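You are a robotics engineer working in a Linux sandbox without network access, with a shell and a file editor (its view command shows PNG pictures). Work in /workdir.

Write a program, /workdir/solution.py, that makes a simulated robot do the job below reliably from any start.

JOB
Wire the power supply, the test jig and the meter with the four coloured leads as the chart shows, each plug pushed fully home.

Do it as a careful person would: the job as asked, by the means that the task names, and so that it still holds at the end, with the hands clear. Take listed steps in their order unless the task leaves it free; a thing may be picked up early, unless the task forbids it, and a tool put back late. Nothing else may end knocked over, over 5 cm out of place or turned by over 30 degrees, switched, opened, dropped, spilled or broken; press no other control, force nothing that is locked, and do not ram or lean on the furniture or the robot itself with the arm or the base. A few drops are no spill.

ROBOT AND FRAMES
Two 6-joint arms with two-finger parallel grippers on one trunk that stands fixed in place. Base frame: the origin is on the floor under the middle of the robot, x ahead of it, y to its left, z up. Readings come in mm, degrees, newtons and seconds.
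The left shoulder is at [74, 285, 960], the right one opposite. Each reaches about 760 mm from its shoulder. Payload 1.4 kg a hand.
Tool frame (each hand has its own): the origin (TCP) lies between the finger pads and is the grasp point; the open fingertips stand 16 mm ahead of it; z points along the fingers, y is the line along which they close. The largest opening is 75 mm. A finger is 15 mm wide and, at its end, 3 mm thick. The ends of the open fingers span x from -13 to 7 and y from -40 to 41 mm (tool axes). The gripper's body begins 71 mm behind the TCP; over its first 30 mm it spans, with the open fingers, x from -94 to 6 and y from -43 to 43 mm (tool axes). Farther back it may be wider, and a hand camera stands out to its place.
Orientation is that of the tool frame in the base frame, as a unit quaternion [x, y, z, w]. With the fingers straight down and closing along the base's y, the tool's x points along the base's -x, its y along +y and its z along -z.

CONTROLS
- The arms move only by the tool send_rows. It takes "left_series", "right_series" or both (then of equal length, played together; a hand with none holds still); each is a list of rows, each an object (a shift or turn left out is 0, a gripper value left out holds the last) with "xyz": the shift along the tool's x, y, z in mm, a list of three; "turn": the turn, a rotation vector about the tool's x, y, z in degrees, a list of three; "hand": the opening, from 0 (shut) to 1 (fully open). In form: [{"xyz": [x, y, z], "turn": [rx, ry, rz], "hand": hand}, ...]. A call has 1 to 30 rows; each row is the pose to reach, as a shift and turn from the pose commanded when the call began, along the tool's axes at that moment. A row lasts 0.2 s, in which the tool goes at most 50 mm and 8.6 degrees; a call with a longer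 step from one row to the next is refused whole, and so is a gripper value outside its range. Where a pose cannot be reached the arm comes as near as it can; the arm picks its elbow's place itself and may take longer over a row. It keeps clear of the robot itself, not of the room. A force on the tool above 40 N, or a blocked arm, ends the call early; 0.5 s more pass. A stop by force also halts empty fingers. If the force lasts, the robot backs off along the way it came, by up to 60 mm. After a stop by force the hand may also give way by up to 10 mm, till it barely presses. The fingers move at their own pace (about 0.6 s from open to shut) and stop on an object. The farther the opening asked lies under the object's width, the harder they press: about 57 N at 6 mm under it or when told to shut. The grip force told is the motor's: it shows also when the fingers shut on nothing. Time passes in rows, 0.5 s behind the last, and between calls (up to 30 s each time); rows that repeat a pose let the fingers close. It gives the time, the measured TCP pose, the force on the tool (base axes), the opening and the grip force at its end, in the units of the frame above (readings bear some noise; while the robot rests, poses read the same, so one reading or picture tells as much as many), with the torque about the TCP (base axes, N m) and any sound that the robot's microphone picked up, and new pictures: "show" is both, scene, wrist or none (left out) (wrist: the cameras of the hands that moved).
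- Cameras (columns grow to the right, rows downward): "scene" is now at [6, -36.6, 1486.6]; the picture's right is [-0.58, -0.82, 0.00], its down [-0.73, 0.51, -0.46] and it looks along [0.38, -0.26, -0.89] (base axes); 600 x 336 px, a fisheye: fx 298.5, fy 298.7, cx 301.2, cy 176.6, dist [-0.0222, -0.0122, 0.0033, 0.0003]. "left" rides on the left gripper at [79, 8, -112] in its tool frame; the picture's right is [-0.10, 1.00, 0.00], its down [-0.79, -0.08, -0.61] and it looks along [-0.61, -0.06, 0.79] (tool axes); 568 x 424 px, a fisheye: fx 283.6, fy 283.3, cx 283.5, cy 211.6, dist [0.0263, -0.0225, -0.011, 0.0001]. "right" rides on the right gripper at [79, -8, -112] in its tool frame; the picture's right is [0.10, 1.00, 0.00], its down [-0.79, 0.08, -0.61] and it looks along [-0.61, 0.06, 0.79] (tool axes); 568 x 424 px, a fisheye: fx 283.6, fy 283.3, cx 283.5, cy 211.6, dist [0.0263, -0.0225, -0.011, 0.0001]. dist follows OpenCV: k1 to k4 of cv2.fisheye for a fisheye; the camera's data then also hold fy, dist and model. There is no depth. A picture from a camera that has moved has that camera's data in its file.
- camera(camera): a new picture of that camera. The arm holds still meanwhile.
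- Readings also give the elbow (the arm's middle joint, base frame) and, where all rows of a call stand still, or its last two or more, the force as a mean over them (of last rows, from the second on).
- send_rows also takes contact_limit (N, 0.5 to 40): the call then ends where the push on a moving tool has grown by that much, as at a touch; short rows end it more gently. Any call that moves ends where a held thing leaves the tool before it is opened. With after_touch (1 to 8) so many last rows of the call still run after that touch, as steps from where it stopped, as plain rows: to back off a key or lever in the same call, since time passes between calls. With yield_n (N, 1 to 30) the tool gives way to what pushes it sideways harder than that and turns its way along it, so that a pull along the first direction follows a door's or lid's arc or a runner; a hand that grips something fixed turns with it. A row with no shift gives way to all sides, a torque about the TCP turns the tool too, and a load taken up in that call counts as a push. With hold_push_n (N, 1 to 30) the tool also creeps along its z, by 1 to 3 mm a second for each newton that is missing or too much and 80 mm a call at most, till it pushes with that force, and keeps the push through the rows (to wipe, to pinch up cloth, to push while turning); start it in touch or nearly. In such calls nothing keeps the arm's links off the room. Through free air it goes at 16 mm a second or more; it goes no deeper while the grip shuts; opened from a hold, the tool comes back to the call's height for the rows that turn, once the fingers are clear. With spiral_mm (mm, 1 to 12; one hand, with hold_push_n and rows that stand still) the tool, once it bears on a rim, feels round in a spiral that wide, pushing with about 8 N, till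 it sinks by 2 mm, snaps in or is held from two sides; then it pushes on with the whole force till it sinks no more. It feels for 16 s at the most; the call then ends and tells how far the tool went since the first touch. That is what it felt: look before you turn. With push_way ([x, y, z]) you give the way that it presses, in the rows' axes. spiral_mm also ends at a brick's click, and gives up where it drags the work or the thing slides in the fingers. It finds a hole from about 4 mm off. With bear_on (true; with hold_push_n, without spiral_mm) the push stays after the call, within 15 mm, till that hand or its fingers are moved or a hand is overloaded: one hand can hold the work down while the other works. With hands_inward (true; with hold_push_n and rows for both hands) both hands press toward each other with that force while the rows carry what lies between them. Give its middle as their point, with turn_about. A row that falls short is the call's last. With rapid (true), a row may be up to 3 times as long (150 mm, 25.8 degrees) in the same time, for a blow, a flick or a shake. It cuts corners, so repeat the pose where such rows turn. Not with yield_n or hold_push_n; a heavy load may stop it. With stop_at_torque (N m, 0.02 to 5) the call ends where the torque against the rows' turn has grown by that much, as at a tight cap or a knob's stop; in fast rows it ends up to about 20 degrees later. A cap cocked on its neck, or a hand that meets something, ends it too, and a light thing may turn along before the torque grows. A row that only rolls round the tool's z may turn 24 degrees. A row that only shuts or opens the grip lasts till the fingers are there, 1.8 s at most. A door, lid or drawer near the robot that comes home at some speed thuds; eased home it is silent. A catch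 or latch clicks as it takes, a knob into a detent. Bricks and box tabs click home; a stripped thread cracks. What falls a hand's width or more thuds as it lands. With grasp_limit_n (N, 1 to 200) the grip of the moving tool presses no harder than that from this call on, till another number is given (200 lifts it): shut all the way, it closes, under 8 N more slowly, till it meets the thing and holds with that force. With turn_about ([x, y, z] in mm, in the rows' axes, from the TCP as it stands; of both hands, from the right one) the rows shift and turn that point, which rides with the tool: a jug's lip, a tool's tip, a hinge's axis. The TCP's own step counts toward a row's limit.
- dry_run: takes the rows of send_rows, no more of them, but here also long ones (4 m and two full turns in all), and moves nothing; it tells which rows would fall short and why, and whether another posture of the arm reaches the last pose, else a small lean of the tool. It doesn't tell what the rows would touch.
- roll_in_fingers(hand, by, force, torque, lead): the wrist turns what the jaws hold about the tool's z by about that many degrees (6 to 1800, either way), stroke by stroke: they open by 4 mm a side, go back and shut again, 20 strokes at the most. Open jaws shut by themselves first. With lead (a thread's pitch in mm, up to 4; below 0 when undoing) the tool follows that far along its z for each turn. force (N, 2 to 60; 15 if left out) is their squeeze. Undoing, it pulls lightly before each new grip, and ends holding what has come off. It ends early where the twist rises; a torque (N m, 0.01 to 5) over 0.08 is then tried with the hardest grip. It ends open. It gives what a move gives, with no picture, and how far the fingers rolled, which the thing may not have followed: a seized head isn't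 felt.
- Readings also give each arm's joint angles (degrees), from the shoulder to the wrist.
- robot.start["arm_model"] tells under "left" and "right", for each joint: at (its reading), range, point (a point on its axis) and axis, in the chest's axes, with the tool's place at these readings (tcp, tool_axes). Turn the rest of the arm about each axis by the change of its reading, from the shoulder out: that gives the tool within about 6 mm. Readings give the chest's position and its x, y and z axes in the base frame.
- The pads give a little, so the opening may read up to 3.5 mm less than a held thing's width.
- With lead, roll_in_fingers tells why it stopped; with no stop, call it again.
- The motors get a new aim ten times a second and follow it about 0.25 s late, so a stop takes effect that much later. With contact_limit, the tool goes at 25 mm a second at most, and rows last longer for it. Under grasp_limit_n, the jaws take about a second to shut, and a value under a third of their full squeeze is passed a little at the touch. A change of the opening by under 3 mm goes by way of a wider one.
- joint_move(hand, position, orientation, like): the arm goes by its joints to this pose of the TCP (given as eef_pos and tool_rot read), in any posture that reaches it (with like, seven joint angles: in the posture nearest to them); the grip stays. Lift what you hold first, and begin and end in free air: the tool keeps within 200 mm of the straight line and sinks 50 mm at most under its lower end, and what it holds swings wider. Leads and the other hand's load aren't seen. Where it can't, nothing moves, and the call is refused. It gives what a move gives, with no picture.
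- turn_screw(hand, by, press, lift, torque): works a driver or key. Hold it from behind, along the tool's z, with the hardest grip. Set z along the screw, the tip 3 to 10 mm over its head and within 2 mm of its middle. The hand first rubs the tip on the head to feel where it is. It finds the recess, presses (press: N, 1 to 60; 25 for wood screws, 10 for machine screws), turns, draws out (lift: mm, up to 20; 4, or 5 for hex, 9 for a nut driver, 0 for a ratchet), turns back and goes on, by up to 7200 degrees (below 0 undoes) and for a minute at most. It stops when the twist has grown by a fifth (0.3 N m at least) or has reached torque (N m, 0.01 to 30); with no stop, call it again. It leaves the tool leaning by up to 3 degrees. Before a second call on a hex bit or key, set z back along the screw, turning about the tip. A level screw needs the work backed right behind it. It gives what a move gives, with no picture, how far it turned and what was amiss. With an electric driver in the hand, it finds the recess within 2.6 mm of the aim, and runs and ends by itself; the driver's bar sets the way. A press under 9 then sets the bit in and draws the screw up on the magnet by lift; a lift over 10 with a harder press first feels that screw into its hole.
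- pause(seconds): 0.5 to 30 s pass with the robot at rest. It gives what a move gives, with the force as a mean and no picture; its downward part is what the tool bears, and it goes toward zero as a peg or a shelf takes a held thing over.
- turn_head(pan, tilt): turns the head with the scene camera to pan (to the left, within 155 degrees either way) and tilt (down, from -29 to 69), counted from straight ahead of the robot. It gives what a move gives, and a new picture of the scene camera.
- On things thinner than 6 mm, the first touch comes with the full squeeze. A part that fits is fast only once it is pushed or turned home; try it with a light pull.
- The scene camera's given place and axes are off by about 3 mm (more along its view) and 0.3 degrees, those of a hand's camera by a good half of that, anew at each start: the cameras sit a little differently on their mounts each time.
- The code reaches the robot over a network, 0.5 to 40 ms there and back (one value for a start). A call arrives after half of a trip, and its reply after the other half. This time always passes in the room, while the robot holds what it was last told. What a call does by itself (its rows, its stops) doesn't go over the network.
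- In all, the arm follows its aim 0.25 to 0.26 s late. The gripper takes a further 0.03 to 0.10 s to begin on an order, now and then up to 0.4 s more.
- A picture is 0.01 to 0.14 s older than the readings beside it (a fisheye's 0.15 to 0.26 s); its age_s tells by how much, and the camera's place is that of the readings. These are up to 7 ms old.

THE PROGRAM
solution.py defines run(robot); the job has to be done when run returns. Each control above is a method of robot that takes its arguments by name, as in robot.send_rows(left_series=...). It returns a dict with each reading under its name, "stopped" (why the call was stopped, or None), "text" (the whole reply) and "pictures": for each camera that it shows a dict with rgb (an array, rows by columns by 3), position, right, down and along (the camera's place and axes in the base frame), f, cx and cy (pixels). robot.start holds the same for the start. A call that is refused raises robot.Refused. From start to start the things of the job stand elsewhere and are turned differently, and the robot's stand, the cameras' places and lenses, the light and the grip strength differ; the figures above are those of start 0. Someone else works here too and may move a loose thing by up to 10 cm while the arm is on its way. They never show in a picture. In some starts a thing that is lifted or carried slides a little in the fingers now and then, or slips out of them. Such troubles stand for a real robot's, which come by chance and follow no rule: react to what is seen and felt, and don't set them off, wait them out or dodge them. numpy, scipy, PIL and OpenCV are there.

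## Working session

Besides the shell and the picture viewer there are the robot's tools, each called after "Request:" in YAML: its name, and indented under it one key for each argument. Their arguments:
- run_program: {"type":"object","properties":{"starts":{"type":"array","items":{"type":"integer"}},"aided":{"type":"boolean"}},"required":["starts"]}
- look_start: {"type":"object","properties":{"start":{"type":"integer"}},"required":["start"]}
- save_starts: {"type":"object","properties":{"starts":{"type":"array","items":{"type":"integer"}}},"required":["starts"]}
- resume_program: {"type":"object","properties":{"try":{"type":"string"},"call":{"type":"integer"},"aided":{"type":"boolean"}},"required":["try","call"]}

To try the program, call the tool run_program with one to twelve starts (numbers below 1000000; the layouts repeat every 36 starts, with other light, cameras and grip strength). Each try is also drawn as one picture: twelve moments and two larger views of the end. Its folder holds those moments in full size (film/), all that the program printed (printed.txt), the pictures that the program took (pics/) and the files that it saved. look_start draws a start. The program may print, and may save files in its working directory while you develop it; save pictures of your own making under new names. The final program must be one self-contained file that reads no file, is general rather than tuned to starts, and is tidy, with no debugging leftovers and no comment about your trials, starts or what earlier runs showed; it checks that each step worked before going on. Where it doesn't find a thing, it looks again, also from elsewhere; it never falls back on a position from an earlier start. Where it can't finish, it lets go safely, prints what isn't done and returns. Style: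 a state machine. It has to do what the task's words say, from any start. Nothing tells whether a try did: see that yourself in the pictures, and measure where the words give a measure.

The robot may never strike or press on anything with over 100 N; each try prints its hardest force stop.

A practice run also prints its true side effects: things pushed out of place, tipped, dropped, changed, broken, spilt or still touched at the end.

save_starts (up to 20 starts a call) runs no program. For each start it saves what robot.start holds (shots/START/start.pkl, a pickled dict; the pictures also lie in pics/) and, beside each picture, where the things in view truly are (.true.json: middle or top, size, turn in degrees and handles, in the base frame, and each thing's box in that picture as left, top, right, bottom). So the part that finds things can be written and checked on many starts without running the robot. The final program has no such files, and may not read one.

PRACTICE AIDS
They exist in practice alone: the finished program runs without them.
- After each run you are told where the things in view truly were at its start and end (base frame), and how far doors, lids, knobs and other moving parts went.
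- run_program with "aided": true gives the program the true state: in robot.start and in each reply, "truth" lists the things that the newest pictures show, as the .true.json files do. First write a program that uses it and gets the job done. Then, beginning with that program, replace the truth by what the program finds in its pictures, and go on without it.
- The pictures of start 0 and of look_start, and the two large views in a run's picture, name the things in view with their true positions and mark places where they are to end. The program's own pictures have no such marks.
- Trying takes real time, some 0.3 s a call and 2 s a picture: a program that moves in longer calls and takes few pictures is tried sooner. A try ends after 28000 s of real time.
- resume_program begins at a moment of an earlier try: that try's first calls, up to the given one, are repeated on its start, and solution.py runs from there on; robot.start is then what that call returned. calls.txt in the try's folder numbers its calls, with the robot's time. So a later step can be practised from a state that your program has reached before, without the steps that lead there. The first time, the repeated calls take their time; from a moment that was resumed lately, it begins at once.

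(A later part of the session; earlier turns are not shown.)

```bash
cd /workdir; cat src/[0-9]*.py > solution.py; cp solution.py bak/v037.py; python3 -m py_compile solution.py; grep -n "truth\|open(\"\|pickle\|LOG\|say(" solution.py; head -22 solution.py; sed -n '/^# -* the job/,$p' solution.py
```

```text
"""Wires the power supply, the test jig and the meter with the four leads, as the wiring chart shows.

The head camera finds the instruments and the loose plugs. The arms' own readings are too rough for the sockets, so
every hand picture of the instruments' fronts corrects a model of that arm. One plug at a time is then taken from
behind, measured in the fingers, aimed by eye and pressed with a growing force until it snaps home.

The state machine is the class Job at the end. Lengths are in mm, forces in N and angles in radians unless said.
"""

import collections
import enum
import functools
import itertools
import math

import cv2
import numpy as np
from scipy.ndimage import gaussian_filter1d, map_coordinates
from scipy.spatial.transform import Rotation

EX, EY, EZ = np.eye(3)

# --------------------------------------------------------------------------- the job

WIRING = {"black": ("0 V", "IN -"), "red": ("24 V", "IN +"), "blue": ("C", "COM"), "yellow": ("A", "VOLT")}
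ROLL = {"24 V": math.radians(42), "COM": math.radians(42)}    # the hand leans aside from the knobs over these
HOME_GAP = 0.4        # a plug that stands out less than this is home, even if it was not heard to snap in
LOOSE_GAP = 2.5       # one that stands out more is not home, even if it was
EMPTY_GAP = 10.0      # a socket whose ring shows this far is empty
LEAD_SPAN = 270.0     # how far a plug may be set down from the socket that holds its twin
GRIP = Pose((-BODY_LENGTH - 1.5, 0.0, 10.8), tool_axes(0.0, math.radians(48)))    # the tool in the plug's frame
FLAT_GRIP = Pose((-BODY_LENGTH - 3.5, 0.0, 8.5), tool_axes(0.0, math.radians(54)))
PINCH_PLACES = ((-13.0, HALF_WIDTH), (-6.0, HALF_WIDTH), (-20.0, HALF_WIDTH),     # along the plug, and its half width
                (-36.0, 3.5), (-47.0, 2.5), (-58.0, 2.5), (10.0, 2.0))
PINCH_AXES = [(heading, math.radians(lean), math.radians(roll))
              for roll in (0, 25, -25) for lean in (10, -12, 28, 45) for heading in (0.0, math.pi)]
PINCH_FORCE = 18.0    # firm on a plug, gentle on its lead
BESIDE_PLUG, WIDE_OF_PLUG = lanes(-44, 14, 9.5, 14.5), lanes(-44, 14, 9.5, 21)
AROUND_PLUG, BEHIND_PLUG = lanes(-52, 20, 0.5, 22), lanes(-80, -26, 0.5, 12)
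HAND = np.array([(x, side * y, z) for side in (-1, 1) for x, y, z in (    # its corners, in tool axes
    (7, 15, 16), (-13, 15, 10), (-35, 22, -14), (-58, 30, -38), (-99, 30, -50), (-94, 43, -71), (-45, 43, -71),
    (6, 43, -71), (50, 28, -100), (100, 32, -100), (100, 32, -135), (-142, 35, -144), (-10, 35, -210))], float)
AIM_POINT = np.array([-4.5, 0.2, 0.8])    # for the pin's tip, in the socket's frame
SIDESTEPS = ((0, 0), (0, -0.8), (0, 0), (1.0, -0.5), (-1.0, -0.5),    # of that point, sideways and up, after misses
             (0, 1.3), (0, -2.0), (1.7, 0.5), (-1.7, 0.5))
COVERED = 14    # square millimetres of lead beside a plug that are in the way of the fingers


def mouth_of(socket):
    """The frame of a plug whose body's front stands in the plane of the fronts before this socket."""
    return Pose(socket_at(socket), rot(ROLL.get(socket, 0.0) * EX))


def overheads(point, eye):
    """Tool poses from which a camera at this eye looks down on a point of the bench, the steepest first."""
    for lean, tilt, height in ((-8, 12, 140), (0, 17, 125), (10, 25, 105), (15, 33, 85), (22, 43, 70), (32, 52, 55)):
        axes = tool_axes(0.0, math.radians(lean))
        ahead, _, up = axes @ eye
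        behind = (height + up) * math.tan(math.radians(tilt)) + ahead
        yield Pose((min(point[0], -50.0) - behind, point[1], height), axes)


def pinch_at(along, heading, lean, roll):
    """A steep grip with the fingertips at the bench, in the plug's frame."""
    height = 7 * abs(math.sin(lean)) + 12 * abs(math.sin(roll)) - HALF_WIDTH
    return Pose((along, 0.0, height), rot(roll * EX) @ tool_axes(heading, lean)) @ Pose(-16 * EZ)


def keeps_clear(pose):
    """Whether a hand at this pose stays off the instruments and the things beside them."""
    x, y, z = pose(HAND).T
    beside = np.abs(y) > 400
    return not ((x > np.where(beside, -35, -20)) & (z < np.where(beside, 75, 135))).any()


class State(enum.Enum):
    (START, CALIBRATE, SURVEY, SEARCH, CHOOSE, AIM, SHIFT, GRASP, CLEAR, LIFT, MEASURE, APPROACH, CATCH, PRESS,
     WITHDRAW, PUT_DOWN, RELEASE, CHECK, REGRASP, INSPECT, FAULT, FINISH, DONE) = range(23)


class Job:
    """Wires one plug at a time. Each state is a method that does its step, checks it and names the next state."""

    def __init__(self, robot):
        self.link = Link(robot)
        self.bench = None                        # the bench frame in the base frame
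        self.loose = {}                          # for each colour, the plugs last seen lying on the bench
        self.latched = set()                     # sockets at which a plug was heard to snap in
        self.seated = set()                      # sockets whose plug is home
        self.stuck = set()                       # sockets whose plug would not go home
        self.regrasps = collections.Counter()
        self.inspected = {}                      # for each socket, how many plugs had come loose by its last look
        self.setbacks = []                       # colour and place of each plug with which a step failed
        self.rounds = collections.Counter()      # visits of each state in all
        self.tries = collections.Counter()       # and for the present plug

        self.colour = self.socket = self.arm = None
        self.mouth = None                        # the frame of the present socket
        self.plug = self.view = None             # where the present plug lies, and the picture that shows it
        self.caught = self.held = None           # its pose in the tool's frame, as grasped and as measured
        self.seen = np.zeros(3)                  # where its pin's tip was last seen before the socket
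        self.allowance = np.zeros(3)             # what is added to the aim to make up for the arm's lag
        self.gap = None                          # how far it stands out of the socket

    def run(self):
        state = State.START
        while state is not State.DONE:
            try:
                state = self.step(state)
            except (self.link.robot.Refused, ArithmeticError, LookupError, ValueError, cv2.error) as error:
                print(f"{state.name} failed: {error}")
                state = State.DONE if state is State.FINISH else State.FAULT

    def step(self, state):
        self.rounds[state] += 1
        self.tries[state] += 1
        return getattr(self, state.name.lower())()

    # ---- helpers

    def open_sockets(self, colour):
        return [name for name in WIRING[colour] if name not in self.seated | self.stuck]

    def setback(self, why):
        print(f"{self.colour} plug for {self.socket}: {why}")
        self.setbacks.append((self.colour, self.plug(BODY_CENTRE)))

    def setbacks_at(self, colour, plug):
        centre = plug(BODY_CENTRE)
        return sum(other == colour and np.linalg.norm(place - centre) < 30 for other, place in self.setbacks)

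    def arms_by_side(self, point):
        return sorted(self.link.arms, key=lambda arm: -arm.sign * self.bench(point)[1])

    def park(self):
        for arm in self.link.arms:
            arm.park()

    def look_from(self, arms, poses):
        """Yields each of these arms and its picture from each of the poses that it reaches."""
        for arm in arms:
            for pose in poses(arm):
                if keeps_clear(pose) and arm.reaches([pose]) and arm.travel(pose, opening=30):
                    yield arm, arm.look()

    def look_down(self, point, arms):
        return next(self.look_from(arms, lambda arm: overheads(point, arm.mount.p)), (None, None))

    def gap_at(self, socket, arms, enough):
        """How far the plug in a socket stands out, or None if that cannot be seen. A bad result gets a second look."""
        place = socket_at(socket)
        poses = [Pose(place + shift, tool_axes(0.0, math.radians(lean)))
                 for shift, lean in (((-75, 0, 75), 10), ((-85, 0, 50), 20), ((-95, 0, 35), 30))]
        gaps = []
        for _, view in self.look_from(arms, lambda arm: poses):
            gap = seat_gap(view, socket, ROLL.get(socket, 0.0))
            gaps += [] if gap is None else [gap]
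            if len(gaps) == 2 or min(gaps, default=math.inf) < enough:
                break
        return min(gaps, default=None)

    def head_view(self, pan=0.0, tilt=55.0):
        return View(self.link.call("turn_head", pan=pan, tilt=tilt)["pictures"]["scene"])

    def plugs_in(self, view, colour, least):
        return [plug for score, plug in find_plugs(view, colour, self.bench) if score > least]

    def can_serve(self, arm):
        return arm.reaches([self.mouth @ GRIP.shifted((-70.0, 0.0, 50.0)), self.mouth @ GRIP.shifted(20 * EX)])

    def can_take(self, arm, plug, spare=4.0):
        poses = [raised(plug @ GRIP, height) for height in (90, 45, 0)]
        return all(map(keeps_clear, poses)) and arm.reaches(poses, spare)

    def leads(self, spared=None):
        return lead_map(self.view, spared) * (self.view.blind == 0)

    def clutter(self, leads, pose, points):
        """How many of these points about a plug's pose are under some lead in the last picture from above."""
        return sample(leads, self.view.project(pose(points))).sum()

    def holding(self):
        return abs(self.arm.told("opening") - 2 * HALF_WIDTH) < 1.5

    def poised(self, tip):
        """The tool's pose that puts the held pin's tip at this place in the socket's frame."""
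        return self.mouth @ Pose(np.asarray(tip) - PIN_TIP) @ self.held.inv()

    def tip(self, tool):
        """Where the held pin's tip is in the socket's frame."""
        return (self.mouth.inv() @ tool @ self.held)(PIN_TIP)

    def lean_on(self, force, advance):
        return self.arm.press(self.held(PIN_TIP), force, advance, self.poised(np.zeros(3)).R)

    def let_go(self, arm, opening):
        arm.open(opening)
        arm.go(raised(arm.pose, 60), speed=80, free=False)
        arm.recover()

    def give_up(self, arm, opening, why):
        """Ends a failed try at a lying plug."""
        self.setback(why)
        self.let_go(arm, opening)
        return State.AIM if self.setbacks_at(self.colour, self.plug) % 2 else State.SURVEY

    def shifts(self):
        """Ways to bring the plug to a better place, the best first: where to pinch it, how high to lift, where to."""
        plug, leads, others = self.plug, self.leads(), self.leads(self.colour)
        covered = self.clutter(leads, plug, BESIDE_PLUG) > COVERED
        if covered:
            spots = [plug @ Pose((x, y, 0.0)) for x in (-65, -45, -20, 0, 20, 45, 65) for y in (-40, -20, 0, 20, 40)]
        else:
            headings = np.r_[heading_of(plug), np.radians(np.arange(-80, 81, 20))]
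            spots = [lying(x, y, heading) for x in (-60, -85, -110, -135, -160)
                     for y in plug.p[1] + np.arange(-180, 181, 30) for heading in headings]
        anchors = [socket_at(name) for name in WIRING[self.colour] if name not in self.open_sockets(self.colour)]
        limit = max([LEAD_SPAN] + [np.linalg.norm(plug.p - anchor) + 20 for anchor in anchors])
        options = []
        for spot in spots:
            within_span = all(np.linalg.norm(spot.p - anchor) < limit for anchor in anchors)
            if within_span and on_bench(spot([[25, 0, 0], [-60, 0, 0]]), self.bench).all():
                step = plug.step_to(spot)
                cost = self.clutter(others, spot, AROUND_PLUG) + 0.2 * np.linalg.norm(step[:2]) + 60 * abs(step[5])
                cost += 0.5 * max(360 - self.bench(spot.p)[0], 0)
                for along, half in PINCH_PLACES:
                    fingers = lanes(along - 10, along + 10, half + 3, half + 11)
                    risk = 3 * self.clutter(leads, plug, fingers) + 12 * (half < HALF_WIDTH) + 0.1 * abs(along + 13)
                    if covered:
                        risk += sum(self.clutter(others, plug.moved(share * step), fingers) for share in (0.3, 0.6, 1))
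                    options.append((cost + risk, along, half, spot))
        return covered, [option[1:] for option in sorted(options, key=lambda option: option[0])]

    def plan_shift(self):
        """The best of these ways that an arm can take: the arm, its grip and opening, the lift and the new place."""
        covered, options = self.shifts()
        lift = 2.0 if covered else 45.0
        arms = sorted(self.link.arms, key=lambda arm: arm is not self.arm)

        @functools.cache
        def pinchable(arm, along, axes):
            pose = self.plug @ pinch_at(along, *axes)
            return keeps_clear(pose) and arm.reaches([raised(pose, 70), pose])

        @functools.cache
        def takeable(spot):
            return covered or any(self.can_take(arm, spot, 9.0) and self.can_serve(arm) for arm in arms)

        for (along, half, spot), arm, axes in itertools.product(options, arms, PINCH_AXES):
            if (half > 3 or not axes[2]) and pinchable(arm, along, axes):
                grip = pinch_at(along, *axes)
                way = [raised(self.plug @ grip, lift), raised(spot @ grip, lift), spot @ grip]
                if keeps_clear(way[-1]) and takeable(spot) and arm.reaches(way):
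                    return arm, grip, 2 * half + 12, lift, spot
        return None

    # ---- states: getting the bearings

    def start(self):
        """Finds the instruments with the head camera."""
        self.park()
        for pan, tilt in ((0, 55), (0, 47), (12, 58), (-12, 58), (0, 64)):
            self.bench = locate_bench(self.head_view(pan, tilt))
            if self.bench is not None:
                for arm in self.link.arms:
                    arm.bench = self.bench
                return State.CALIBRATE
        print("The instruments were not found.")
        return State.FINISH

    def calibrate(self):
        """Shows each hand's camera the fronts from three places, so that its arm's model is right from the outset."""
        for arm in self.link.arms:
            fixes = 0
            for x, y, z, heading, lean in ((-150, 200, 130, 0, 30), (-110, 130, 90, 12, 45), (-120, 190, 80, -12, 45),
                                           (-140, 100, 140, 0, 30), (-130, 260, 110, -10, 35), (-130, 60, 90, 0, 40)):
                axes = tool_axes(math.radians(arm.sign * heading), math.radians(lean))
                arm.travel(Pose((x, arm.sign * y, z), axes))
                fixes += arm.look().located
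                if fixes == 3:
                    break
            if fixes == 0:
                print(f"The {arm.side} hand's camera does not find the instruments.")
                return State.FINISH
        return State.SURVEY

    def survey(self):
        """Looks over the bench with the head camera for the plugs that are still to go in."""
        colours = [colour for colour in WIRING if self.open_sockets(colour)]
        if not colours or self.rounds[State.SURVEY] > 30:
            return State.INSPECT
        self.park()
        view = self.head_view()
        view.pose = self.bench.inv() @ view.told
        self.loose = {}
        for colour in colours:
            plugs = [plug for plug in self.plugs_in(view, colour, 0.28) if self.setbacks_at(colour, plug) < 4]
            self.loose[colour] = plugs[:len(self.open_sockets(colour))]
        return State.CHOOSE if any(self.loose.values()) else State.SEARCH

    def search(self):
        """Goes over the bench with the hand cameras for plugs that the head does not see."""
        if self.rounds[State.SEARCH] > 4:
            return State.INSPECT
        colours = [colour for colour in WIRING if self.open_sockets(colour)]
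        middle = np.mean([SOCKET_Y[name] for colour in colours for name in WIRING[colour]])
        places = [np.array([x, y, 0.0]) for x in (-60, -150, -240) for y in (-480, -290, -100, 100, 290, 480)]
        for place in sorted(places, key=lambda place: abs(place[1] - middle)):
            _, view = self.look_down(place, self.arms_by_side(place))
            if view is not None:
                self.loose = {colour: self.plugs_in(view, colour, 0.42)[:1] for colour in colours}
                if any(self.loose.values()):
                    return State.CHOOSE
        return State.SURVEY

    def choose(self):
        """Picks the next plug and its socket: leads go in the chart's order, and a begun lead is finished first."""
        options = []
        for colour, plugs in self.loose.items():
            sockets = self.open_sockets(colour)
            plugs = sorted(plugs, key=lambda plug: -plug.p[1])
            if len(plugs) == 1:
                sockets = sorted(sockets, key=lambda name: abs(SOCKET_Y[name] - plugs[0].p[1]))
            for plug, socket in zip(plugs, sockets):
                spans = [np.linalg.norm(twin.p - socket_at(socket)) for twin in plugs if twin is not plug]
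                cost = list(WIRING).index(colour) - max(spans, default=0) / 1000 - 5 * (len(sockets) == 1)
                options.append((cost + 4 * self.setbacks_at(colour, plug), colour, socket, plug))
        _, self.colour, self.socket, self.plug = min(options, key=lambda option: option[0])
        self.mouth = mouth_of(self.socket)
        self.arm = self.arms_by_side((self.plug.p + self.mouth.p) / 2)[0]
        self.tries.clear()
        return State.AIM

    # ---- states: taking a plug

    def aim(self):
        """Looks at the chosen plug from close above, and decides whether it can be taken as it lies."""
        centre = self.plug(BODY_CENTRE)
        arms = sorted(self.link.arms, key=lambda arm: arm is not self.arm)
        arm, self.view = self.look_down(centre, arms) if self.tries[State.AIM] <= 8 else (None, None)
        if arm is None:
            self.setback("not reached")
            return State.SURVEY
        plugs = [plug for plug in self.plugs_in(self.view, self.colour, 0.38)
                 if np.linalg.norm(plug(BODY_CENTRE) - centre) < 70]
        if not plugs:
            self.setback("not where it was seen")
            return State.SURVEY
        self.plug = laid_flat(fit_plug(self.view, self.colour, plugs[0], spread((3, 3, 0.7), (3, 3, 6)))[0])
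        if np.linalg.norm(self.plug(BODY_CENTRE) - centre) > 30:
            return State.AIM
        self.view.block(self.plug(BODY_BOUNDS))
        covered = self.clutter(self.leads(), self.plug, BESIDE_PLUG) > COVERED
        if covered and self.tries[State.SHIFT] < 3:
            return State.SHIFT
        for self.arm in arms:
            if self.can_serve(self.arm) and self.can_take(self.arm, self.plug):
                return State.GRASP
        self.arm = arm
        return State.SHIFT

    def shift(self):
        """Moves a plug out from under another lead, or to where it can be taken from behind."""
        plan = self.plan_shift()
        if plan is None:
            self.setback("out of reach")
            return State.SURVEY
        arm, grip, opening, lift, spot = plan
        if not arm.travel(raised(self.plug @ grip, 18), opening=opening):
            return self.give_up(arm, opening, "the way to it is blocked")
        plug, share = fit_plug(arm.look(), self.colour, self.plug, spread((2, 3, 1), (2, 2, 3)), (7, 4, 2))
        if share > 0.5:
            self.plug = laid_flat(plug)
        begin, end = self.plug @ grip, spot @ grip
        if not arm.lower_to(begin):
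            return self.give_up(arm, opening, "the way down is blocked")
        arm.shut(PINCH_FORCE)
        arm.go(raised(begin, lift), raised(end, lift), raised(end, 1.0), speed=70, free=False)
        self.let_go(arm, opening)
        self.plug = spot
        return State.AIM

    def grasp(self):
        """Takes the plug from behind, by the sides of its body."""
        arm, grip = self.arm, Pose(-self.arm.middle * EY) @ GRIP
        opening, play = (30, 4.0) if self.clutter(self.leads(), self.plug, WIDE_OF_PLUG) < 10 else (21, 1.8)
        crossed = self.clutter(self.leads(self.colour), self.plug, BEHIND_PLUG) > 30
        if not arm.travel(raised(self.plug @ grip, 18), opening=opening):
            return self.give_up(arm, opening, "the way to it is blocked")
        plug, share = fit_plug(arm.look(), self.colour, self.plug, spread((0.7, 3, 2), (2, 2, 3)), (7, 4, 2))
        if share < 0.4:
            return State.AIM
        self.plug = laid_flat(plug)
        if not arm.lower_to(raised(self.plug @ grip, np.clip(plug.p[2] - HALF_WIDTH, -1.5, 2.5)), play):
            return self.give_up(arm, opening, "the way down is blocked")
        arm.shut()
        x, _, z = (GRIP @ arm.pose.inv() @ plug).p
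        if not self.holding() or abs(x) > 7 or z < -7:
            return self.give_up(arm, opening, "not caught well")
        self.held = self.caught = GRIP.inv() @ Pose((x, arm.middle, z))
        return State.CLEAR if crossed else State.LIFT

    def clear(self):
        """Draws the plug forward along the bench, so that a lead lying across its sleeve is not lifted with it."""
        arm = self.arm
        for length in (55, 40, 25, 12):
            pose = arm.pose.shifted(length * self.plug.R[:, 0] + 5 * EZ)
            if (pose @ self.held)(PIN_TIP)[0] < -20 and keeps_clear(pose) and arm.reaches([pose, raised(pose, 60)]):
                arm.go(raised(arm.pose, 4), pose, speed=40, free=False)
                break
        return State.LIFT

    def lift(self):
        """Lifts the plug off the bench."""
        if self.arm.go(raised(self.arm.pose, 60), speed=60, free=False) and self.holding():
            return State.MEASURE
        self.setback("not lifted")
        return State.PUT_DOWN

    # ---- states: plugging it in

    def measure(self):
        """Finds how the plug sits in the fingers, seen against the bare bench before its socket."""
        arm, aside = self.arm, 25.0 * (self.tries[State.MEASURE] % 3 - 1)
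        nose_down = Pose(socket_at(self.socket) + (-100.0, aside, 8.0), rot(math.radians(28) * EY))
        stand = nose_down @ Pose(-PIN_TIP) @ GRIP
        if not (arm.go(raised(stand, 15), stand, speed=100) and self.holding()):
            self.setback("not carried to its socket")
            return State.PUT_DOWN
        view = arm.look()
        pose, _ = fit_held(view, self.colour, view.tool @ self.caught, np.array([0.9, 1.5, 3.5]))
        self.held = view.tool.inv() @ pose
        arm.middle = self.held.p[1]
        arm.go(self.poised((-35.0, 0.0, 1.5)), speed=80)
        arm.look()
        self.allowance = -0.8 * EZ
        return State.APPROACH

    def approach(self):
        """Brings the pin's tip before the hole, and comes anew until the hand's camera sees it in line."""
        arm = self.arm
        if self.tries[State.APPROACH] > 30:
            self.setback("the hole was not found")
            return State.PUT_DOWN
        aim = AIM_POINT + (0, *SIDESTEPS[self.tries[State.CATCH] % len(SIDESTEPS)])
        done = arm.go(self.poised(aim + self.allowance - 11 * EX), speed=30, free=False)
        if not (done and arm.go(self.poised(aim + self.allowance), speed=15) and self.holding()):
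            self.setback("slipped")
            return State.PUT_DOWN
        self.seen = self.tip(arm.look().tool)
        miss = self.seen - aim
        if (np.abs(miss[1:]) < np.array([0.8, 1.1]) + 0.04 * min(self.tries[State.APPROACH], 10)).all():
            return State.CATCH
        self.allowance = np.clip(self.allowance - 0.5 * miss, -3, 3)
        return State.APPROACH

    def catch(self):
        """Puts the pin's tip into the mouth of the hole. A tip that slides down the front has missed."""
        arm = self.arm
        arm.go(self.poised((6.0, *(self.seen + self.allowance)[1:])), speed=10, free=False)
        if self.holding() and self.tip(arm.pose)[2] > -2.2:
            return State.PRESS
        return State.WITHDRAW

    def press(self):
        """Pushes with a growing force until the plug snaps home."""
        snaps, depths = self.link.sounds["snap"], []
        for force in (3, 6, 8, 10, 12, 14, 16, 18, 20, 22):
            pushed = self.lean_on(force, 2.0)
            depth, _, height = self.tip(self.arm.pose)
            depths.append(depth)
            if self.link.sounds["snap"] > snaps:
                self.latched.add(self.socket)
                self.lean_on(10.0, 2.0)
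                self.lean_on(2.0, 0.0)
                return State.RELEASE
            beside_hole = force >= 10 and depth < min(depths[0] + 4, 13)
            if not pushed or height < -3.5 or beside_hole:
                break
        self.lean_on(0.0, 0.0)
        return State.RELEASE if self.tip(self.arm.pose)[0] > 10 else State.WITHDRAW

    def withdraw(self):
        """Draws a pin that has missed back from the front, for another try."""
        arm = self.arm
        for force in (-2, -4, -6):
            if self.holding() and self.tip(arm.pose)[0] > 5:
                self.lean_on(force, -2.0)
        if not self.holding() or self.tip(arm.pose)[0] > 7:
            self.lean_on(0.0, 0.0)
            return State.RELEASE
        arm.go(self.poised((-30.0, 0.0, 1.5)), speed=30, free=False)
        if self.tries[State.CATCH] >= len(SIDESTEPS):
            self.setback("the hole was not found")
            return State.PUT_DOWN
        return State.APPROACH if self.tries[State.CATCH] % 2 else State.MEASURE

    def put_down(self):
        """Lays whatever is in the fingers on the bench."""
        arm = self.arm
        if arm.told("opening") > 2:
            x, y, _ = (arm.pose @ self.held).p
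            spot = lying(min(x, -80.0), y, 0.0) @ GRIP
            arm.go(raised(spot, SOCKET_HEIGHT), raised(spot, 4.0), speed=60, free=False)
        arm.open(28)
        arm.go(arm.pose.shifted((-10.0, 0.0, 70.0)), speed=80, free=False)
        return State.SURVEY

    def release(self):
        """Opens the fingers and draws them away from the plug in its socket."""
        arm = self.arm
        arm.open(28)
        arm.go(*(arm.pose.shifted(self.mouth.R @ way) for way in ((-20, 0, 14), (-35, 0, 70))), speed=60, free=False)
        return State.CHECK

    def check(self):
        """Looks whether the plug that was let go is home."""
        latched = self.socket in self.latched
        limit = LOOSE_GAP if latched else HOME_GAP
        self.gap = self.gap_at(self.socket, sorted(self.link.arms, key=lambda arm: arm is not self.arm), limit)
        if latched if self.gap is None else self.gap < limit:
            self.seated.add(self.socket)
            return State.SURVEY
        return State.REGRASP

    def regrasp(self):
        """Takes hold again of a plug that stands in its socket but is not home."""
        arm, out = self.arm, self.gap or 0.0
        if out > LOOSE_GAP:
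            self.latched.discard(self.socket)
        if out > EMPTY_GAP:
            self.setback("not in its socket")
            return State.SURVEY
        self.regrasps[self.socket] += 1
        if self.regrasps[self.socket] > 3:
            self.stuck.add(self.socket)
            return State.SURVEY
        self.held = self.caught = FLAT_GRIP.inv() @ Pose(arm.middle * EY)
        grip = self.poised((PIN_LENGTH + HOME - out, 0.0, 0.0))
        arm.travel(grip.shifted(self.mouth.R @ (-30, 0, 25)), opening=28)
        arm.look()
        arm.go(grip.shifted(self.mouth.R @ (-10, 0, 8)), grip, speed=25, free=False)
        arm.shut()
        return State.PRESS if arm.told("opening") > 9 else State.RELEASE

    # ---- states: ending

    def inspect(self):
        """Looks at each plug once more. If one was heard to come loose, each is also pressed once more."""
        pops = self.link.sounds["pop"]
        due = [(colour, socket) for colour, sockets in WIRING.items() for socket in sockets
               if socket in self.seated and self.inspected.get(socket) != pops]
        if not due or self.rounds[State.INSPECT] > 30:
            return State.FINISH
        self.colour, self.socket = due[0]
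        self.inspected[self.socket] = pops
        self.mouth, arms = mouth_of(self.socket), self.arms_by_side(socket_at(self.socket))
        self.gap = self.gap_at(self.socket, arms, LOOSE_GAP)
        if not pops and (self.gap or 0.0) < LOOSE_GAP:
            return State.INSPECT
        self.seated.remove(self.socket)
        self.arm = arms[0]
        self.tries.clear()
        return State.REGRASP

    def fault(self):
        """Gets back to a known state after a step broke off."""
        if self.bench is None or self.rounds[State.FAULT] > 4:
            return State.FINISH
        return State.PUT_DOWN if self.held is not None and self.holding() else State.SURVEY

    def finish(self):
        """Tells what is not done and takes both hands clear."""
        for colour, sockets in WIRING.items():
            for socket in sockets:
                if socket not in self.seated:
                    print(f"Not done: the {colour} lead is not home in {socket}.")
        for arm in self.link.arms:
            if arm.told("opening") < 20:
                arm.open(28)
        self.park()
        return State.DONE


def run(robot):
    Job(robot).run()
```

Request:
run_program:
  starts: [1008,2019,3030,4041,5052,6063,7074,8085,9096,10107,11118,12129]
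  aided: false

```text
start 1008: the program ran to its end; ended at 650 s after 450 calls; force stops 0; side effects: none; picture: runs/037_start1008/film.png
truly, at the start (base frame, mm): black test lead middle [229.0, 21.0, 735.0]; black plug middle [291.0, 138.0, 746.0], turned -62.0 degrees; black plug middle [362.0, 6.0, 747.0], turned -62.0 degrees; red test lead middle [284.0, -103.0, 743.0]; red plug middle [404.0, -43.0, 746.0], turned -96.0 degrees; red plug middle [384.0, -192.0, 747.0], turned -98.0 degrees; blue test lead middle [352.0, -237.0, 743.0]; blue plug middle [420.0, -121.0, 746.0], turned -65.0 degrees; blue plug middle [486.0, -255.0, 746.0], turned -64.0 degrees; yellow test lead middle [319.0, -383.0, 743.0]; yellow plug middle [452.0, -362.0, 746.0], turned -115.0 degrees; yellow plug middle [389.0, -498.0, 746.0], turned -115.0 degrees; spool of purple wire middle [545.0, -560.0, 763.0], turned -90.0 degrees
truly, at the end (base frame, mm): black test lead middle [417.0, 86.0, 761.0]; black plug middle [523.0, 175.0, 785.0], turned -90.0 degrees; black plug middle [523.0, 0.0, 785.0], turned -90.0 degrees; red test lead middle [416.0, 37.0, 763.0]; red plug middle [523.0, 120.0, 785.0], turned -90.0 degrees; red plug middle [523.0, -50.0, 785.0], turned -90.0 degrees; blue test lead middle [427.0, -305.0, 758.0]; blue plug middle [522.0, -200.0, 785.0], turned -90.0 degrees; blue plug middle [523.0, -430.0, 785.0], turned -90.0 degrees; yellow test lead middle [428.0, -231.0, 761.0]; yellow plug middle [523.0, -100.0, 785.0], turned -89.0 degrees; yellow plug middle [523.0, -320.0, 785.0], turned -90.0 degrees; spool of purple wire middle [545.0, -560.0, 763.0], turned -90.0 degrees; carton of cable ties middle [545.0, 445.0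, 760.0], turned -93.0 degrees; spool of grey wire middle [545.0, -645.0, 763.0], turned -90.0 degrees

start 2019: the program ran to its end; ended at 723 s after 408 calls; force stops 0; side effects: none; picture: runs/037_start2019/film.png
truly, at the start (base frame, mm): black test lead middle [368.0, 188.0, 744.0]; black plug middle [486.0, 254.0, 746.0], turned -95.0 degrees; black plug middle [473.0, 105.0, 746.0], turned -95.0 degrees; red test lead middle [324.0, 72.0, 743.0]; red plug middle [417.0, 169.0, 746.0], turned -78.0 degrees; red plug middle [449.0, 23.0, 746.0], turned -78.0 degrees; blue test lead middle [340.0, -121.0, 743.0]; blue plug middle [431.0, -23.0, 746.0], turned -77.0 degrees; blue plug middle [466.0, -169.0, 746.0], turned -77.0 degrees; yellow test lead middle [296.0, -306.0, 743.0]; yellow plug middle [382.0, -202.0, 746.0], turned -74.0 degrees; yellow plug middle [424.0, -346.0, 746.0], turned -74.0 degrees
truly, at the end (base frame, mm): black test lead middle [418.0, 185.0, 762.0]; black plug middle [523.0, 275.0, 785.0], turned -90.0 degrees; black plug middle [523.0, 100.0, 785.0], turned -90.0 degrees; red test lead middle [418.0, 146.0, 759.0]; red plug middle [523.0, 220.0, 785.0], turned -90.0 degrees; red plug middle [523.0, 50.0, 785.0], turned -90.0 degrees; blue test lead middle [426.0, -216.0, 760.0]; blue plug middle [523.0, -100.0, 785.0], turned -89.0 degrees; blue plug middle [523.0, -330.0, 785.0], turned -90.0 degrees; yellow test lead middle [422.0, -109.0, 761.0]; yellow plug middle [523.0, 0.0, 785.0], turned -90.0 degrees; yellow plug middle [523.0, -220.0, 785.0], turned -90.0 degrees; carton of cable ties middle [545.0, 545.0, 760.0], turned -93.0 degrees; spool of grey wire middle [545.0, -545.0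, 763.0], turned -90.0 degrees; carton of crimps middle [545.0, 460.0, 760.0], turned -91.0 degrees; spool of purple wire middle [545.0, -460.0, 763.0], turned -90.0 degrees

start 3030: the program ran to its end; ended at 640 s after 358 calls; force stops 0; side effects: none; picture: runs/037_start3030/film.png
truly, at the start (base frame, mm): black test lead middle [296.0, 296.0, 743.0]; black plug middle [430.0, 303.0, 746.0], turned -121.0 degrees; black plug middle [353.0, 174.0, 746.0], turned -121.0 degrees; red test lead middle [315.0, -60.0, 744.0]; red plug middle [416.0, 30.0, 746.0], turned -82.0 degrees; red plug middle [435.0, -119.0, 746.0], turned -83.0 degrees; blue test lead middle [242.0, -118.0, 743.0]; blue plug middle [368.0, -74.0, 746.0], turned -106.0 degrees; blue plug middle [330.0, -220.0, 747.0], turned -104.0 degrees; yellow test lead middle [287.0, -263.0, 743.0]; yellow plug middle [417.0, -227.0, 746.0], turned -108.0 degrees; yellow plug middle [370.0, -369.0, 746.0], turned -108.0 degrees
truly, at the end (base frame, mm): black test lead middle [367.0, 138.0, 761.0]; black plug middle [473.0, 225.0, 785.0], turned -90.0 degrees; black plug middle [473.0, 50.0, 785.0], turned -90.0 degrees; red test lead middle [366.0, 87.0, 762.0]; red plug middle [473.0, 170.0, 785.0], turned -90.0 degrees; red plug middle [473.0, 0.0, 785.0], turned -90.0 degrees; blue test lead middle [376.0, -249.0, 758.0]; blue plug middle [473.0, -150.0, 785.0], turned -90.0 degrees; blue plug middle [473.0, -380.0, 785.0], turned -90.0 degrees; yellow test lead middle [372.0, -166.0, 759.0]; yellow plug middle [473.0, -50.0, 785.0], turned -90.0 degrees; yellow plug middle [472.0, -270.0, 785.0], turned -90.0 degrees; spool of purple wire middle [495.0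, -510.0, 763.0], turned -90.0 degrees; carton of cable ties middle [495.0, 495.0, 760.0], turned -93.0 degrees; spool of grey wire middle [495.0, -595.0, 763.0], turned -90.0 degrees; carton of crimps middle [495.0, 410.0, 760.0], turned -91.0 degrees

start 4041: the program ran to its end; ended at 706 s after 399 calls; force stops 0; side effects: none; picture: runs/037_start4041/film.png
truly, at the start (base frame, mm): black test lead middle [369.0, 344.0, 743.0]; black plug middle [494.0, 393.0, 746.0], turned -103.0 degrees; black plug middle [461.0, 246.0, 746.0], turned -103.0 degrees; red test lead middle [303.0, 113.0, 744.0]; red plug middle [411.0, 193.0, 746.0], turned -87.0 degrees; red plug middle [418.0, 43.0, 746.0], turned -87.0 degrees; blue test lead middle [351.0, 20.0, 743.0]; blue plug middle [485.0, 24.0, 746.0], turned -123.0 degrees; blue plug middle [404.0, -103.0, 746.0], turned -123.0 degrees; yellow test lead middle [343.0, -245.0, 743.0]; yellow plug middle [473.0, -212.0, 746.0], turned -110.0 degrees; yellow plug middle [422.0, -353.0, 746.0], turned -110.0 degrees
truly, at the end (base frame, mm): black test lead middle [419.0, 182.0, 761.0]; black plug middle [523.0, 275.0, 785.0], turned -90.0 degrees; black plug middle [523.0, 100.0, 785.0], turned -90.0 degrees; red test lead middle [421.0, 154.0, 760.0]; red plug middle [523.0, 220.0, 785.0], turned -90.0 degrees; red plug middle [523.0, 50.0, 785.0], turned -90.0 degrees; blue test lead middle [424.0, -213.0, 759.0]; blue plug middle [523.0, -100.0, 785.0], turned -90.0 degrees; blue plug middle [523.0, -330.0, 785.0], turned -90.0 degrees; yellow test lead middle [423.0, -114.0, 759.0]; yellow plug middle [523.0, 0.0, 785.0], turned -90.0 degrees; yellow plug middle [523.0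, -220.0, 785.0], turned -90.0 degrees; spool of grey wire middle [545.0, -545.0, 763.0], turned -90.0 degrees; spool of purple wire middle [545.0, -460.0, 763.0], turned -90.0 degrees; carton of cable ties middle [545.0, 545.0, 760.0], turned -93.0 degrees; carton of crimps middle [545.0, 460.0, 760.0], turned -91.0 degrees

start 5052: the program ran to its end; ended at 787 s after 477 calls; force stops 0; side effects: none; picture: runs/037_start5052/film.png
truly, at the start (base frame, mm): black test lead middle [290.0, 398.0, 743.0]; black plug middle [393.0, 475.0, 746.0], turned -87.0 degrees; black plug middle [411.0, 327.0, 746.0], turned -92.0 degrees; red test lead middle [275.0, 226.0, 743.0]; red plug middle [409.0, 265.0, 746.0], turned -101.0 degrees; red plug middle [356.0, 126.0, 746.0], turned -109.0 degrees; blue test lead middle [302.0, -13.0, 743.0]; blue plug middle [428.0, 35.0, 746.0], turned -103.0 degrees; blue plug middle [394.0, -111.0, 746.0], turned -103.0 degrees; yellow test lead middle [235.0, -317.0, 743.0]; yellow plug middle [300.0, -199.0, 746.0], turned -63.0 degrees; yellow plug middle [368.0, -333.0, 746.0], turned -63.0 degrees
truly, at the end (base frame, mm): black test lead middle [370.0, 231.0, 761.0]; black plug middle [473.0, 325.0, 785.0], turned -90.0 degrees; black plug middle [473.0, 150.0, 785.0], turned -90.0 degrees; red test lead middle [372.0, 207.0, 761.0]; red plug middle [473.0, 270.0, 785.0], turned -90.0 degrees; red plug middle [473.0, 100.0, 785.0], turned -90.0 degrees; blue test lead middle [374.0, -163.0, 759.0]; blue plug middle [473.0, -50.0, 785.0], turned -90.0 degrees; blue plug middle [473.0, -280.0, 785.0], turned -90.0 degrees; yellow test lead middle [371.0, -67.0, 767.0]; yellow plug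 middle [473.0, -170.0, 785.0], turned 90.0 degrees; yellow plug middle [473.0, 50.0, 785.0], turned -90.0 degrees; spool of grey wire middle [495.0, -495.0, 763.0], turned -90.0 degrees; carton of crimps middle [495.0, 510.0, 760.0], turned -91.0 degrees; carton of cable ties middle [495.0, 595.0, 760.0], turned -93.0 degrees; spool of purple wire middle [495.0, -410.0, 763.0], turned -90.0 degrees

start 6063: the program ran to its end; ended at 813 s after 748 calls; force stops 1, the hardest at 40 N; side effects: none; picture: runs/037_start6063/film.png
truly, at the start (base frame, mm): black test lead middle [299.0, 117.0, 743.0]; black plug middle [404.0, 200.0, 746.0], turned -85.0 degrees; black plug middle [416.0, 51.0, 746.0], turned -85.0 degrees; red test lead middle [235.0, 36.0, 745.0]; red plug middle [338.0, 126.0, 746.0], turned -78.0 degrees; red plug middle [354.0, -21.0, 746.0], turned -83.0 degrees; blue test lead middle [225.0, -42.0, 742.0]; blue plug middle [346.0, 14.0, 746.0], turned -98.0 degrees; blue plug middle [325.0, -131.0, 746.0], turned -99.0 degrees; yellow test lead middle [244.0, -279.0, 743.0]; yellow plug middle [344.0, -190.0, 746.0], turned -83.0 degrees; yellow plug middle [364.0, -339.0, 746.0], turned -83.0 degrees
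truly, at the end (base frame, mm): black test lead middle [367.0, 138.0, 760.0]; black plug middle [473.0, 225.0, 785.0], turned -90.0 degrees; black plug middle [473.0, 50.0, 785.0], turned -90.0 degrees; red test lead middle [366.0, 87.0, 764.0]; red plug middle [473.0, 170.0, 785.0], turned -90.0 degrees; red plug middle [473.0, 0.0, 785.0], turned -90.0 degrees; blue test lead middle [373.0, -261.0, 761.0]; blue plug middle [473.0, -150.0, 785.0], turned -90.0 degrees; blue plug middle [473.0, -380.0, 785.0], turned -90.0 degrees; yellow test lead middle [343.0, -165.0, 751.0]; yellow plug middle [473.0, -50.0, 785.0], turned -90.0 degrees; yellow plug middle [370.0, -350.0, 746.0], turned -134.0 degrees; spool of purple wire middle [495.0, -510.0, 763.0], turned -90.0 degrees; carton of cable ties middle [495.0, 495.0, 760.0], turned -93.0 degrees; spool of grey wire middle [495.0, -595.0, 763.0], turned -90.0 degrees; carton of crimps middle [495.0, 410.0, 760.0], turned -91.0 degrees
yellow plug for VOLT: not where it was seen
yellow plug for VOLT: not where it was seen
yellow plug for VOLT: not where it was seen
yellow plug for VOLT: not where it was seen
yellow plug for VOLT: not where it was seen
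Not done: the yellow lead is not home in VOLT.

start 7074: the program ran to its end; ended at 760 s after 528 calls; force stops 0; side effects: none; picture: runs/037_start7074/film.png
truly, at the start (base frame, mm): black test lead middle [230.0, 206.0, 744.0]; black plug middle [313.0, 313.0, 746.0], turned -72.0 degrees; black plug middle [358.0, 169.0, 747.0], turned -72.0 degrees; red test lead middle [254.0, 102.0, 743.0]; red plug middle [388.0, 106.0, 746.0], turned -122.0 degrees; red plug middle [308.0, -21.0, 746.0], turned -122.0 degrees; blue test lead middle [290.0, -105.0, 743.0]; blue plug middle [425.0, -100.0, 746.0], turned -122.0 degrees; blue plug middle [340.0, -233.0, 747.0], turned -126.0 degrees; yellow test lead middle [264.0, -277.0, 743.0]; yellow plug middle [353.0, -167.0, 746.0], turned -69.0 degrees; yellow plug middle [389.0, -322.0, 746.0], turned -77.0 degrees; spool of purple wire middle [495.0, -510.0, 763.0], turned -90.0 degrees; spool of green wire middle [580.0, -510.0, 763.0], turned -90.0 degrees
truly, at the end (base frame, mm): black test lead middle [369.0, 131.0, 761.0]; black plug middle [473.0, 225.0, 785.0], turned -90.0 degrees; black plug middle [473.0, 50.0, 785.0], turned -90.0 degrees; red test lead middle [372.0, 104.0, 759.0]; red plug middle [473.0, 170.0, 785.0], turned -90.0 degrees; red plug middle [473.0, 0.0, 785.0], turned -90.0 degrees; blue test lead middle [373.0, -264.0, 760.0]; blue plug middle [473.0, -150.0, 785.0], turned -90.0 degrees; blue plug middle [473.0, -380.0, 785.0], turned -90.0 degrees; yellow test lead middle [373.0, -158.0, 760.0]; yellow plug middle [473.0, -50.0, 785.0], turned -90.0 degrees; yellow plug middle [473.0, -270.0, 785.0], turned -90.0 degrees; carton of cable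 ties middle [495.0, 495.0, 760.0], turned -93.0 degrees; spool of purple wire middle [495.0, -510.0, 763.0], turned -90.0 degrees; spool of grey wire middle [495.0, -595.0, 763.0], turned -90.0 degrees; carton of crimps middle [495.0, 410.0, 760.0], turned -91.0 degrees

start 8085: the program ran to its end; ended at 686 s after 431 calls; force stops 0; side effects: none; picture: runs/037_start8085/film.png
truly, at the start (base frame, mm): black test lead middle [206.0, 171.0, 730.0]; black plug middle [311.0, 251.0, 746.0], turned -87.0 degrees; black plug middle [319.0, 102.0, 747.0], turned -87.0 degrees; red test lead middle [344.0, 137.0, 743.0]; red plug middle [473.0, 214.0, 746.0], turned -109.0 degrees; red plug middle [424.0, 72.0, 746.0], turned -109.0 degrees; blue test lead middle [341.0, -18.0, 743.0]; blue plug middle [467.0, 30.0, 746.0], turned -103.0 degrees; blue plug middle [433.0, -116.0, 746.0], turned -103.0 degrees; yellow test lead middle [276.0, -246.0, 742.0]; yellow plug middle [408.0, -222.0, 746.0], turned -114.0 degrees; yellow plug middle [348.0, -360.0, 746.0], turned -114.0 degrees
truly, at the end (base frame, mm): black test lead middle [417.0, 188.0, 761.0]; black plug middle [523.0, 275.0, 785.0], turned -90.0 degrees; black plug middle [523.0, 100.0, 785.0], turned -90.0 degrees; red test lead middle [425.0, 120.0, 756.0]; red plug middle [523.0, 220.0, 785.0], turned -91.0 degrees; red plug middle [523.0, 50.0, 785.0], turned -91.0 degrees; blue test lead middle [426.0, -205.0, 759.0]; blue plug middle [523.0, -100.0, 785.0], turned -90.0 degrees; blue plug middle [523.0, -330.0, 785.0], turned -90.0 degrees; yellow test lead middle [428.0, -135.0, 761.0]; yellow plug middle [523.0, 0.0, 785.0], turned -89.0 degrees; yellow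 plug middle [523.0, -220.0, 785.0], turned -90.0 degrees; spool of grey wire middle [545.0, -545.0, 763.0], turned -90.0 degrees; spool of purple wire middle [545.0, -460.0, 763.0], turned -90.0 degrees; carton of cable ties middle [545.0, 545.0, 760.0], turned -93.0 degrees; carton of crimps middle [545.0, 460.0, 760.0], turned -91.0 degrees

start 9096: the program ran to its end; ended at 832 s after 651 calls; force stops 0; side effects: none; picture: runs/037_start9096/film.png
truly, at the start (base frame, mm): black test lead middle [237.0, 255.0, 739.0]; black plug middle [333.0, 348.0, 746.0], turned -80.0 degrees; black plug middle [361.0, 201.0, 747.0], turned -80.0 degrees; red test lead middle [359.0, 209.0, 743.0]; red plug middle [485.0, 256.0, 746.0], turned -103.0 degrees; red plug middle [451.0, 110.0, 746.0], turned -103.0 degrees; blue test lead middle [318.0, -34.0, 743.0]; blue plug middle [421.0, 52.0, 746.0], turned -84.0 degrees; blue plug middle [437.0, -97.0, 746.0], turned -84.0 degrees; yellow test lead middle [209.0, -118.0, 728.0]; yellow plug middle [332.0, -71.0, 747.0], turned -104.0 degrees; yellow plug middle [296.0, -217.0, 746.0], turned -103.0 degrees
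truly, at the end (base frame, mm): black test lead middle [419.0, 230.0, 761.0]; black plug middle [523.0, 325.0, 785.0], turned -90.0 degrees; black plug middle [523.0, 150.0, 785.0], turned -90.0 degrees; red test lead middle [422.0, 207.0, 761.0]; red plug middle [523.0, 270.0, 785.0], turned -90.0 degrees; red plug middle [523.0, 100.0, 785.0], turned -90.0 degrees; blue test lead middle [424.0, -164.0, 758.0]; blue plug middle [523.0, -50.0, 785.0], turned -90.0 degrees; blue plug middle [523.0, -280.0, 785.0], turned -90.0 degrees; yellow test lead middle [422.0, -59.0, 761.0]; yellow plug middle [523.0, 50.0, 785.0], turned -90.0 degrees; yellow plug middle [523.0, -170.0, 785.0], turned -90.0 degrees; carton of crimps middle [545.0, 510.0, 760.0], turned -91.0 degrees; spool of grey wire middle [545.0, -495.0, 763.0], turned -90.0 degrees; carton of cable ties middle [545.0, 595.0, 760.0], turned -93.0 degrees; spool of purple wire middle [545.0, -410.0, 763.0], turned -90.0 degrees

start 10107: the program ran to its end; ended at 689 s after 381 calls; force stops 0; side effects: none; picture: runs/037_start10107/film.png
truly, at the start (base frame, mm): black test lead middle [296.0, 314.0, 743.0]; black plug middle [421.0, 363.0, 746.0], turned -102.0 degrees; black plug middle [389.0, 217.0, 746.0], turned -102.0 degrees; red test lead middle [269.0, 45.0, 742.0]; red plug middle [400.0, 74.0, 746.0], turned -111.0 degrees; red plug middle [345.0, -65.0, 747.0], turned -111.0 degrees; blue test lead middle [321.0, -122.0, 743.0]; blue plug middle [405.0, -17.0, 746.0], turned -73.0 degrees; blue plug middle [450.0, -160.0, 746.0], turned -73.0 degrees; yellow test lead middle [335.0, -349.0, 743.0]; yellow plug middle [377.0, -221.0, 746.0], turned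 -52.0 degrees; yellow plug middle [469.0, -340.0, 746.0], turned -52.0 degrees
truly, at the end (base frame, mm): black test lead middle [417.0, 187.0, 761.0]; black plug middle [523.0, 275.0, 785.0], turned -90.0 degrees; black plug middle [523.0, 100.0, 785.0], turned -90.0 degrees; red test lead middle [416.0, 138.0, 763.0]; red plug middle [523.0, 220.0, 785.0], turned -90.0 degrees; red plug middle [523.0, 50.0, 785.0], turned -90.0 degrees; blue test lead middle [424.0, -213.0, 759.0]; blue plug middle [523.0, -100.0, 785.0], turned -90.0 degrees; blue plug middle [523.0, -330.0, 785.0], turned -90.0 degrees; yellow test lead middle [422.0, -112.0, 760.0]; yellow plug middle [523.0, 0.0, 785.0], turned -90.0 degrees; yellow plug middle [523.0, -220.0, 785.0], turned -90.0 degrees; spool of grey wire middle [545.0, -545.0, 763.0], turned -90.0 degrees; spool of purple wire middle [545.0, -460.0, 763.0], turned -90.0 degrees; carton of cable ties middle [545.0, 545.0, 760.0], turned -93.0 degrees; carton of crimps middle [545.0, 460.0, 760.0], turned -91.0 degrees

start 11118: the program ran to its end; ended at 694 s after 387 calls; force stops 0; side effects: none; picture: runs/037_start11118/film.png
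truly, at the start (base frame, mm): black test lead middle [246.0, 134.0, 740.0]; black plug middle [321.0, 246.0, 746.0], turned -69.0 degrees; black plug middle [377.0, 106.0, 747.0], turned -68.0 degrees; red test lead middle [319.0, 160.0, 743.0]; red plug middle [451.0, 183.0, 746.0], turned -114.0 degrees; red plug middle [390.0, 46.0, 746.0], turned -114.0 degrees; blue test lead middle [359.0, -121.0, 743.0]; blue plug middle [467.0, -40.0, 746.0], turned -87.0 degrees; blue plug middle [475.0, -190.0, 746.0], turned -87.0 degrees; yellow test lead middle [306.0, -329.0, 743.0]; yellow plug middle [416.0, -251.0, 746.0], turned -89.0 degrees; yellow plug middle [419.0, -401.0, 746.0], turned -89.0 degrees
truly, at the end (base frame, mm): black test lead middle [419.0, 181.0, 761.0]; black plug middle [523.0, 275.0, 785.0], turned -90.0 degrees; black plug middle [523.0, 100.0, 785.0], turned -90.0 degrees; red test lead middle [422.0, 155.0, 760.0]; red plug middle [523.0, 220.0, 785.0], turned -90.0 degrees; red plug middle [523.0, 50.0, 785.0], turned -90.0 degrees; blue test lead middle [424.0, -213.0, 759.0]; blue plug middle [523.0, -100.0, 785.0], turned -90.0 degrees; blue plug middle [523.0, -330.0, 785.0], turned -90.0 degrees; yellow test lead middle [422.0, -112.0, 759.0]; yellow plug middle [523.0, 0.0, 785.0], turned -90.0 degrees; yellow plug middle [523.0, -220.0, 785.0], turned -90.0 degrees; spool of grey wire middle [545.0, -545.0, 763.0], turned -90.0 degrees; carton of cable ties middle [545.0, 545.0, 760.0], turned -93.0 degrees; spool of purple wire middle [545.0, -460.0, 763.0], turned -90.0 degrees; carton of crimps middle [545.0, 460.0, 760.0], turned -91.0 degrees

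start 12129: the program ran to its end; ended at 694 s after 385 calls; force stops 0; side effects: none; picture: runs/037_start12129/film.png
truly, at the start (base frame, mm): black test lead middle [349.0, 399.0, 743.0]; black plug middle [470.0, 457.0, 746.0], turned -99.0 degrees; black plug middle [448.0, 308.0, 746.0], turned -99.0 degrees; red test lead middle [357.0, 187.0, 743.0]; red plug middle [479.0, 244.0, 746.0], turned -99.0 degrees; red plug middle [456.0, 95.0, 746.0], turned -99.0 degrees; blue test lead middle [297.0, -19.0, 743.0]; blue plug middle [420.0, 36.0, 746.0], turned -100.0 degrees; blue plug middle [393.0, -112.0, 746.0], turned -100.0 degrees; yellow test lead middle [317.0, -267.0, 743.0]; yellow plug middle [421.0, -182.0, 746.0], turned -85.0 degrees; yellow plug middle [434.0, -332.0, 746.0], turned -85.0 degrees; spool of purple wire middle [545.0, -410.0, 763.0], turned -90.0 degrees; spool of grey wire middle [545.0, -495.0, 763.0], turned -90.0 degrees; spool of green wire middle [630.0, -410.0, 763.0], turned -90.0 degrees; spool of orange wire middle [630.0, -495.0, 763.0], turned -90.0 degrees
truly, at the end (base frame, mm): black test lead middle [419.0, 231.0, 761.0]; black plug middle [523.0, 325.0, 785.0], turned -90.0 degrees; black plug middle [523.0, 150.0, 785.0], turned -90.0 degrees; red test lead middle [421.0, 205.0, 760.0]; red plug middle [523.0, 270.0, 785.0], turned -90.0 degrees; red plug middle [523.0, 100.0, 785.0], turned -90.0 degrees; blue test lead middle [424.0, -163.0, 759.0]; blue plug middle [523.0, -50.0, 785.0], turned -90.0 degrees; blue plug middle [523.0, -280.0, 785.0], turned -90.0 degrees; yellow test lead middle [422.0, -62.0, 760.0]; yellow plug middle [523.0, 50.0, 785.0], turned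 -90.0 degrees; yellow plug middle [523.0, -170.0, 785.0], turned -90.0 degrees; spool of grey wire middle [545.0, -495.0, 763.0], turned -90.0 degrees; carton of crimps middle [545.0, 510.0, 760.0], turned -91.0 degrees; carton of cable ties middle [545.0, 595.0, 760.0], turned -93.0 degrees; spool of purple wire middle [545.0, -410.0, 763.0], turned -90.0 degrees
```

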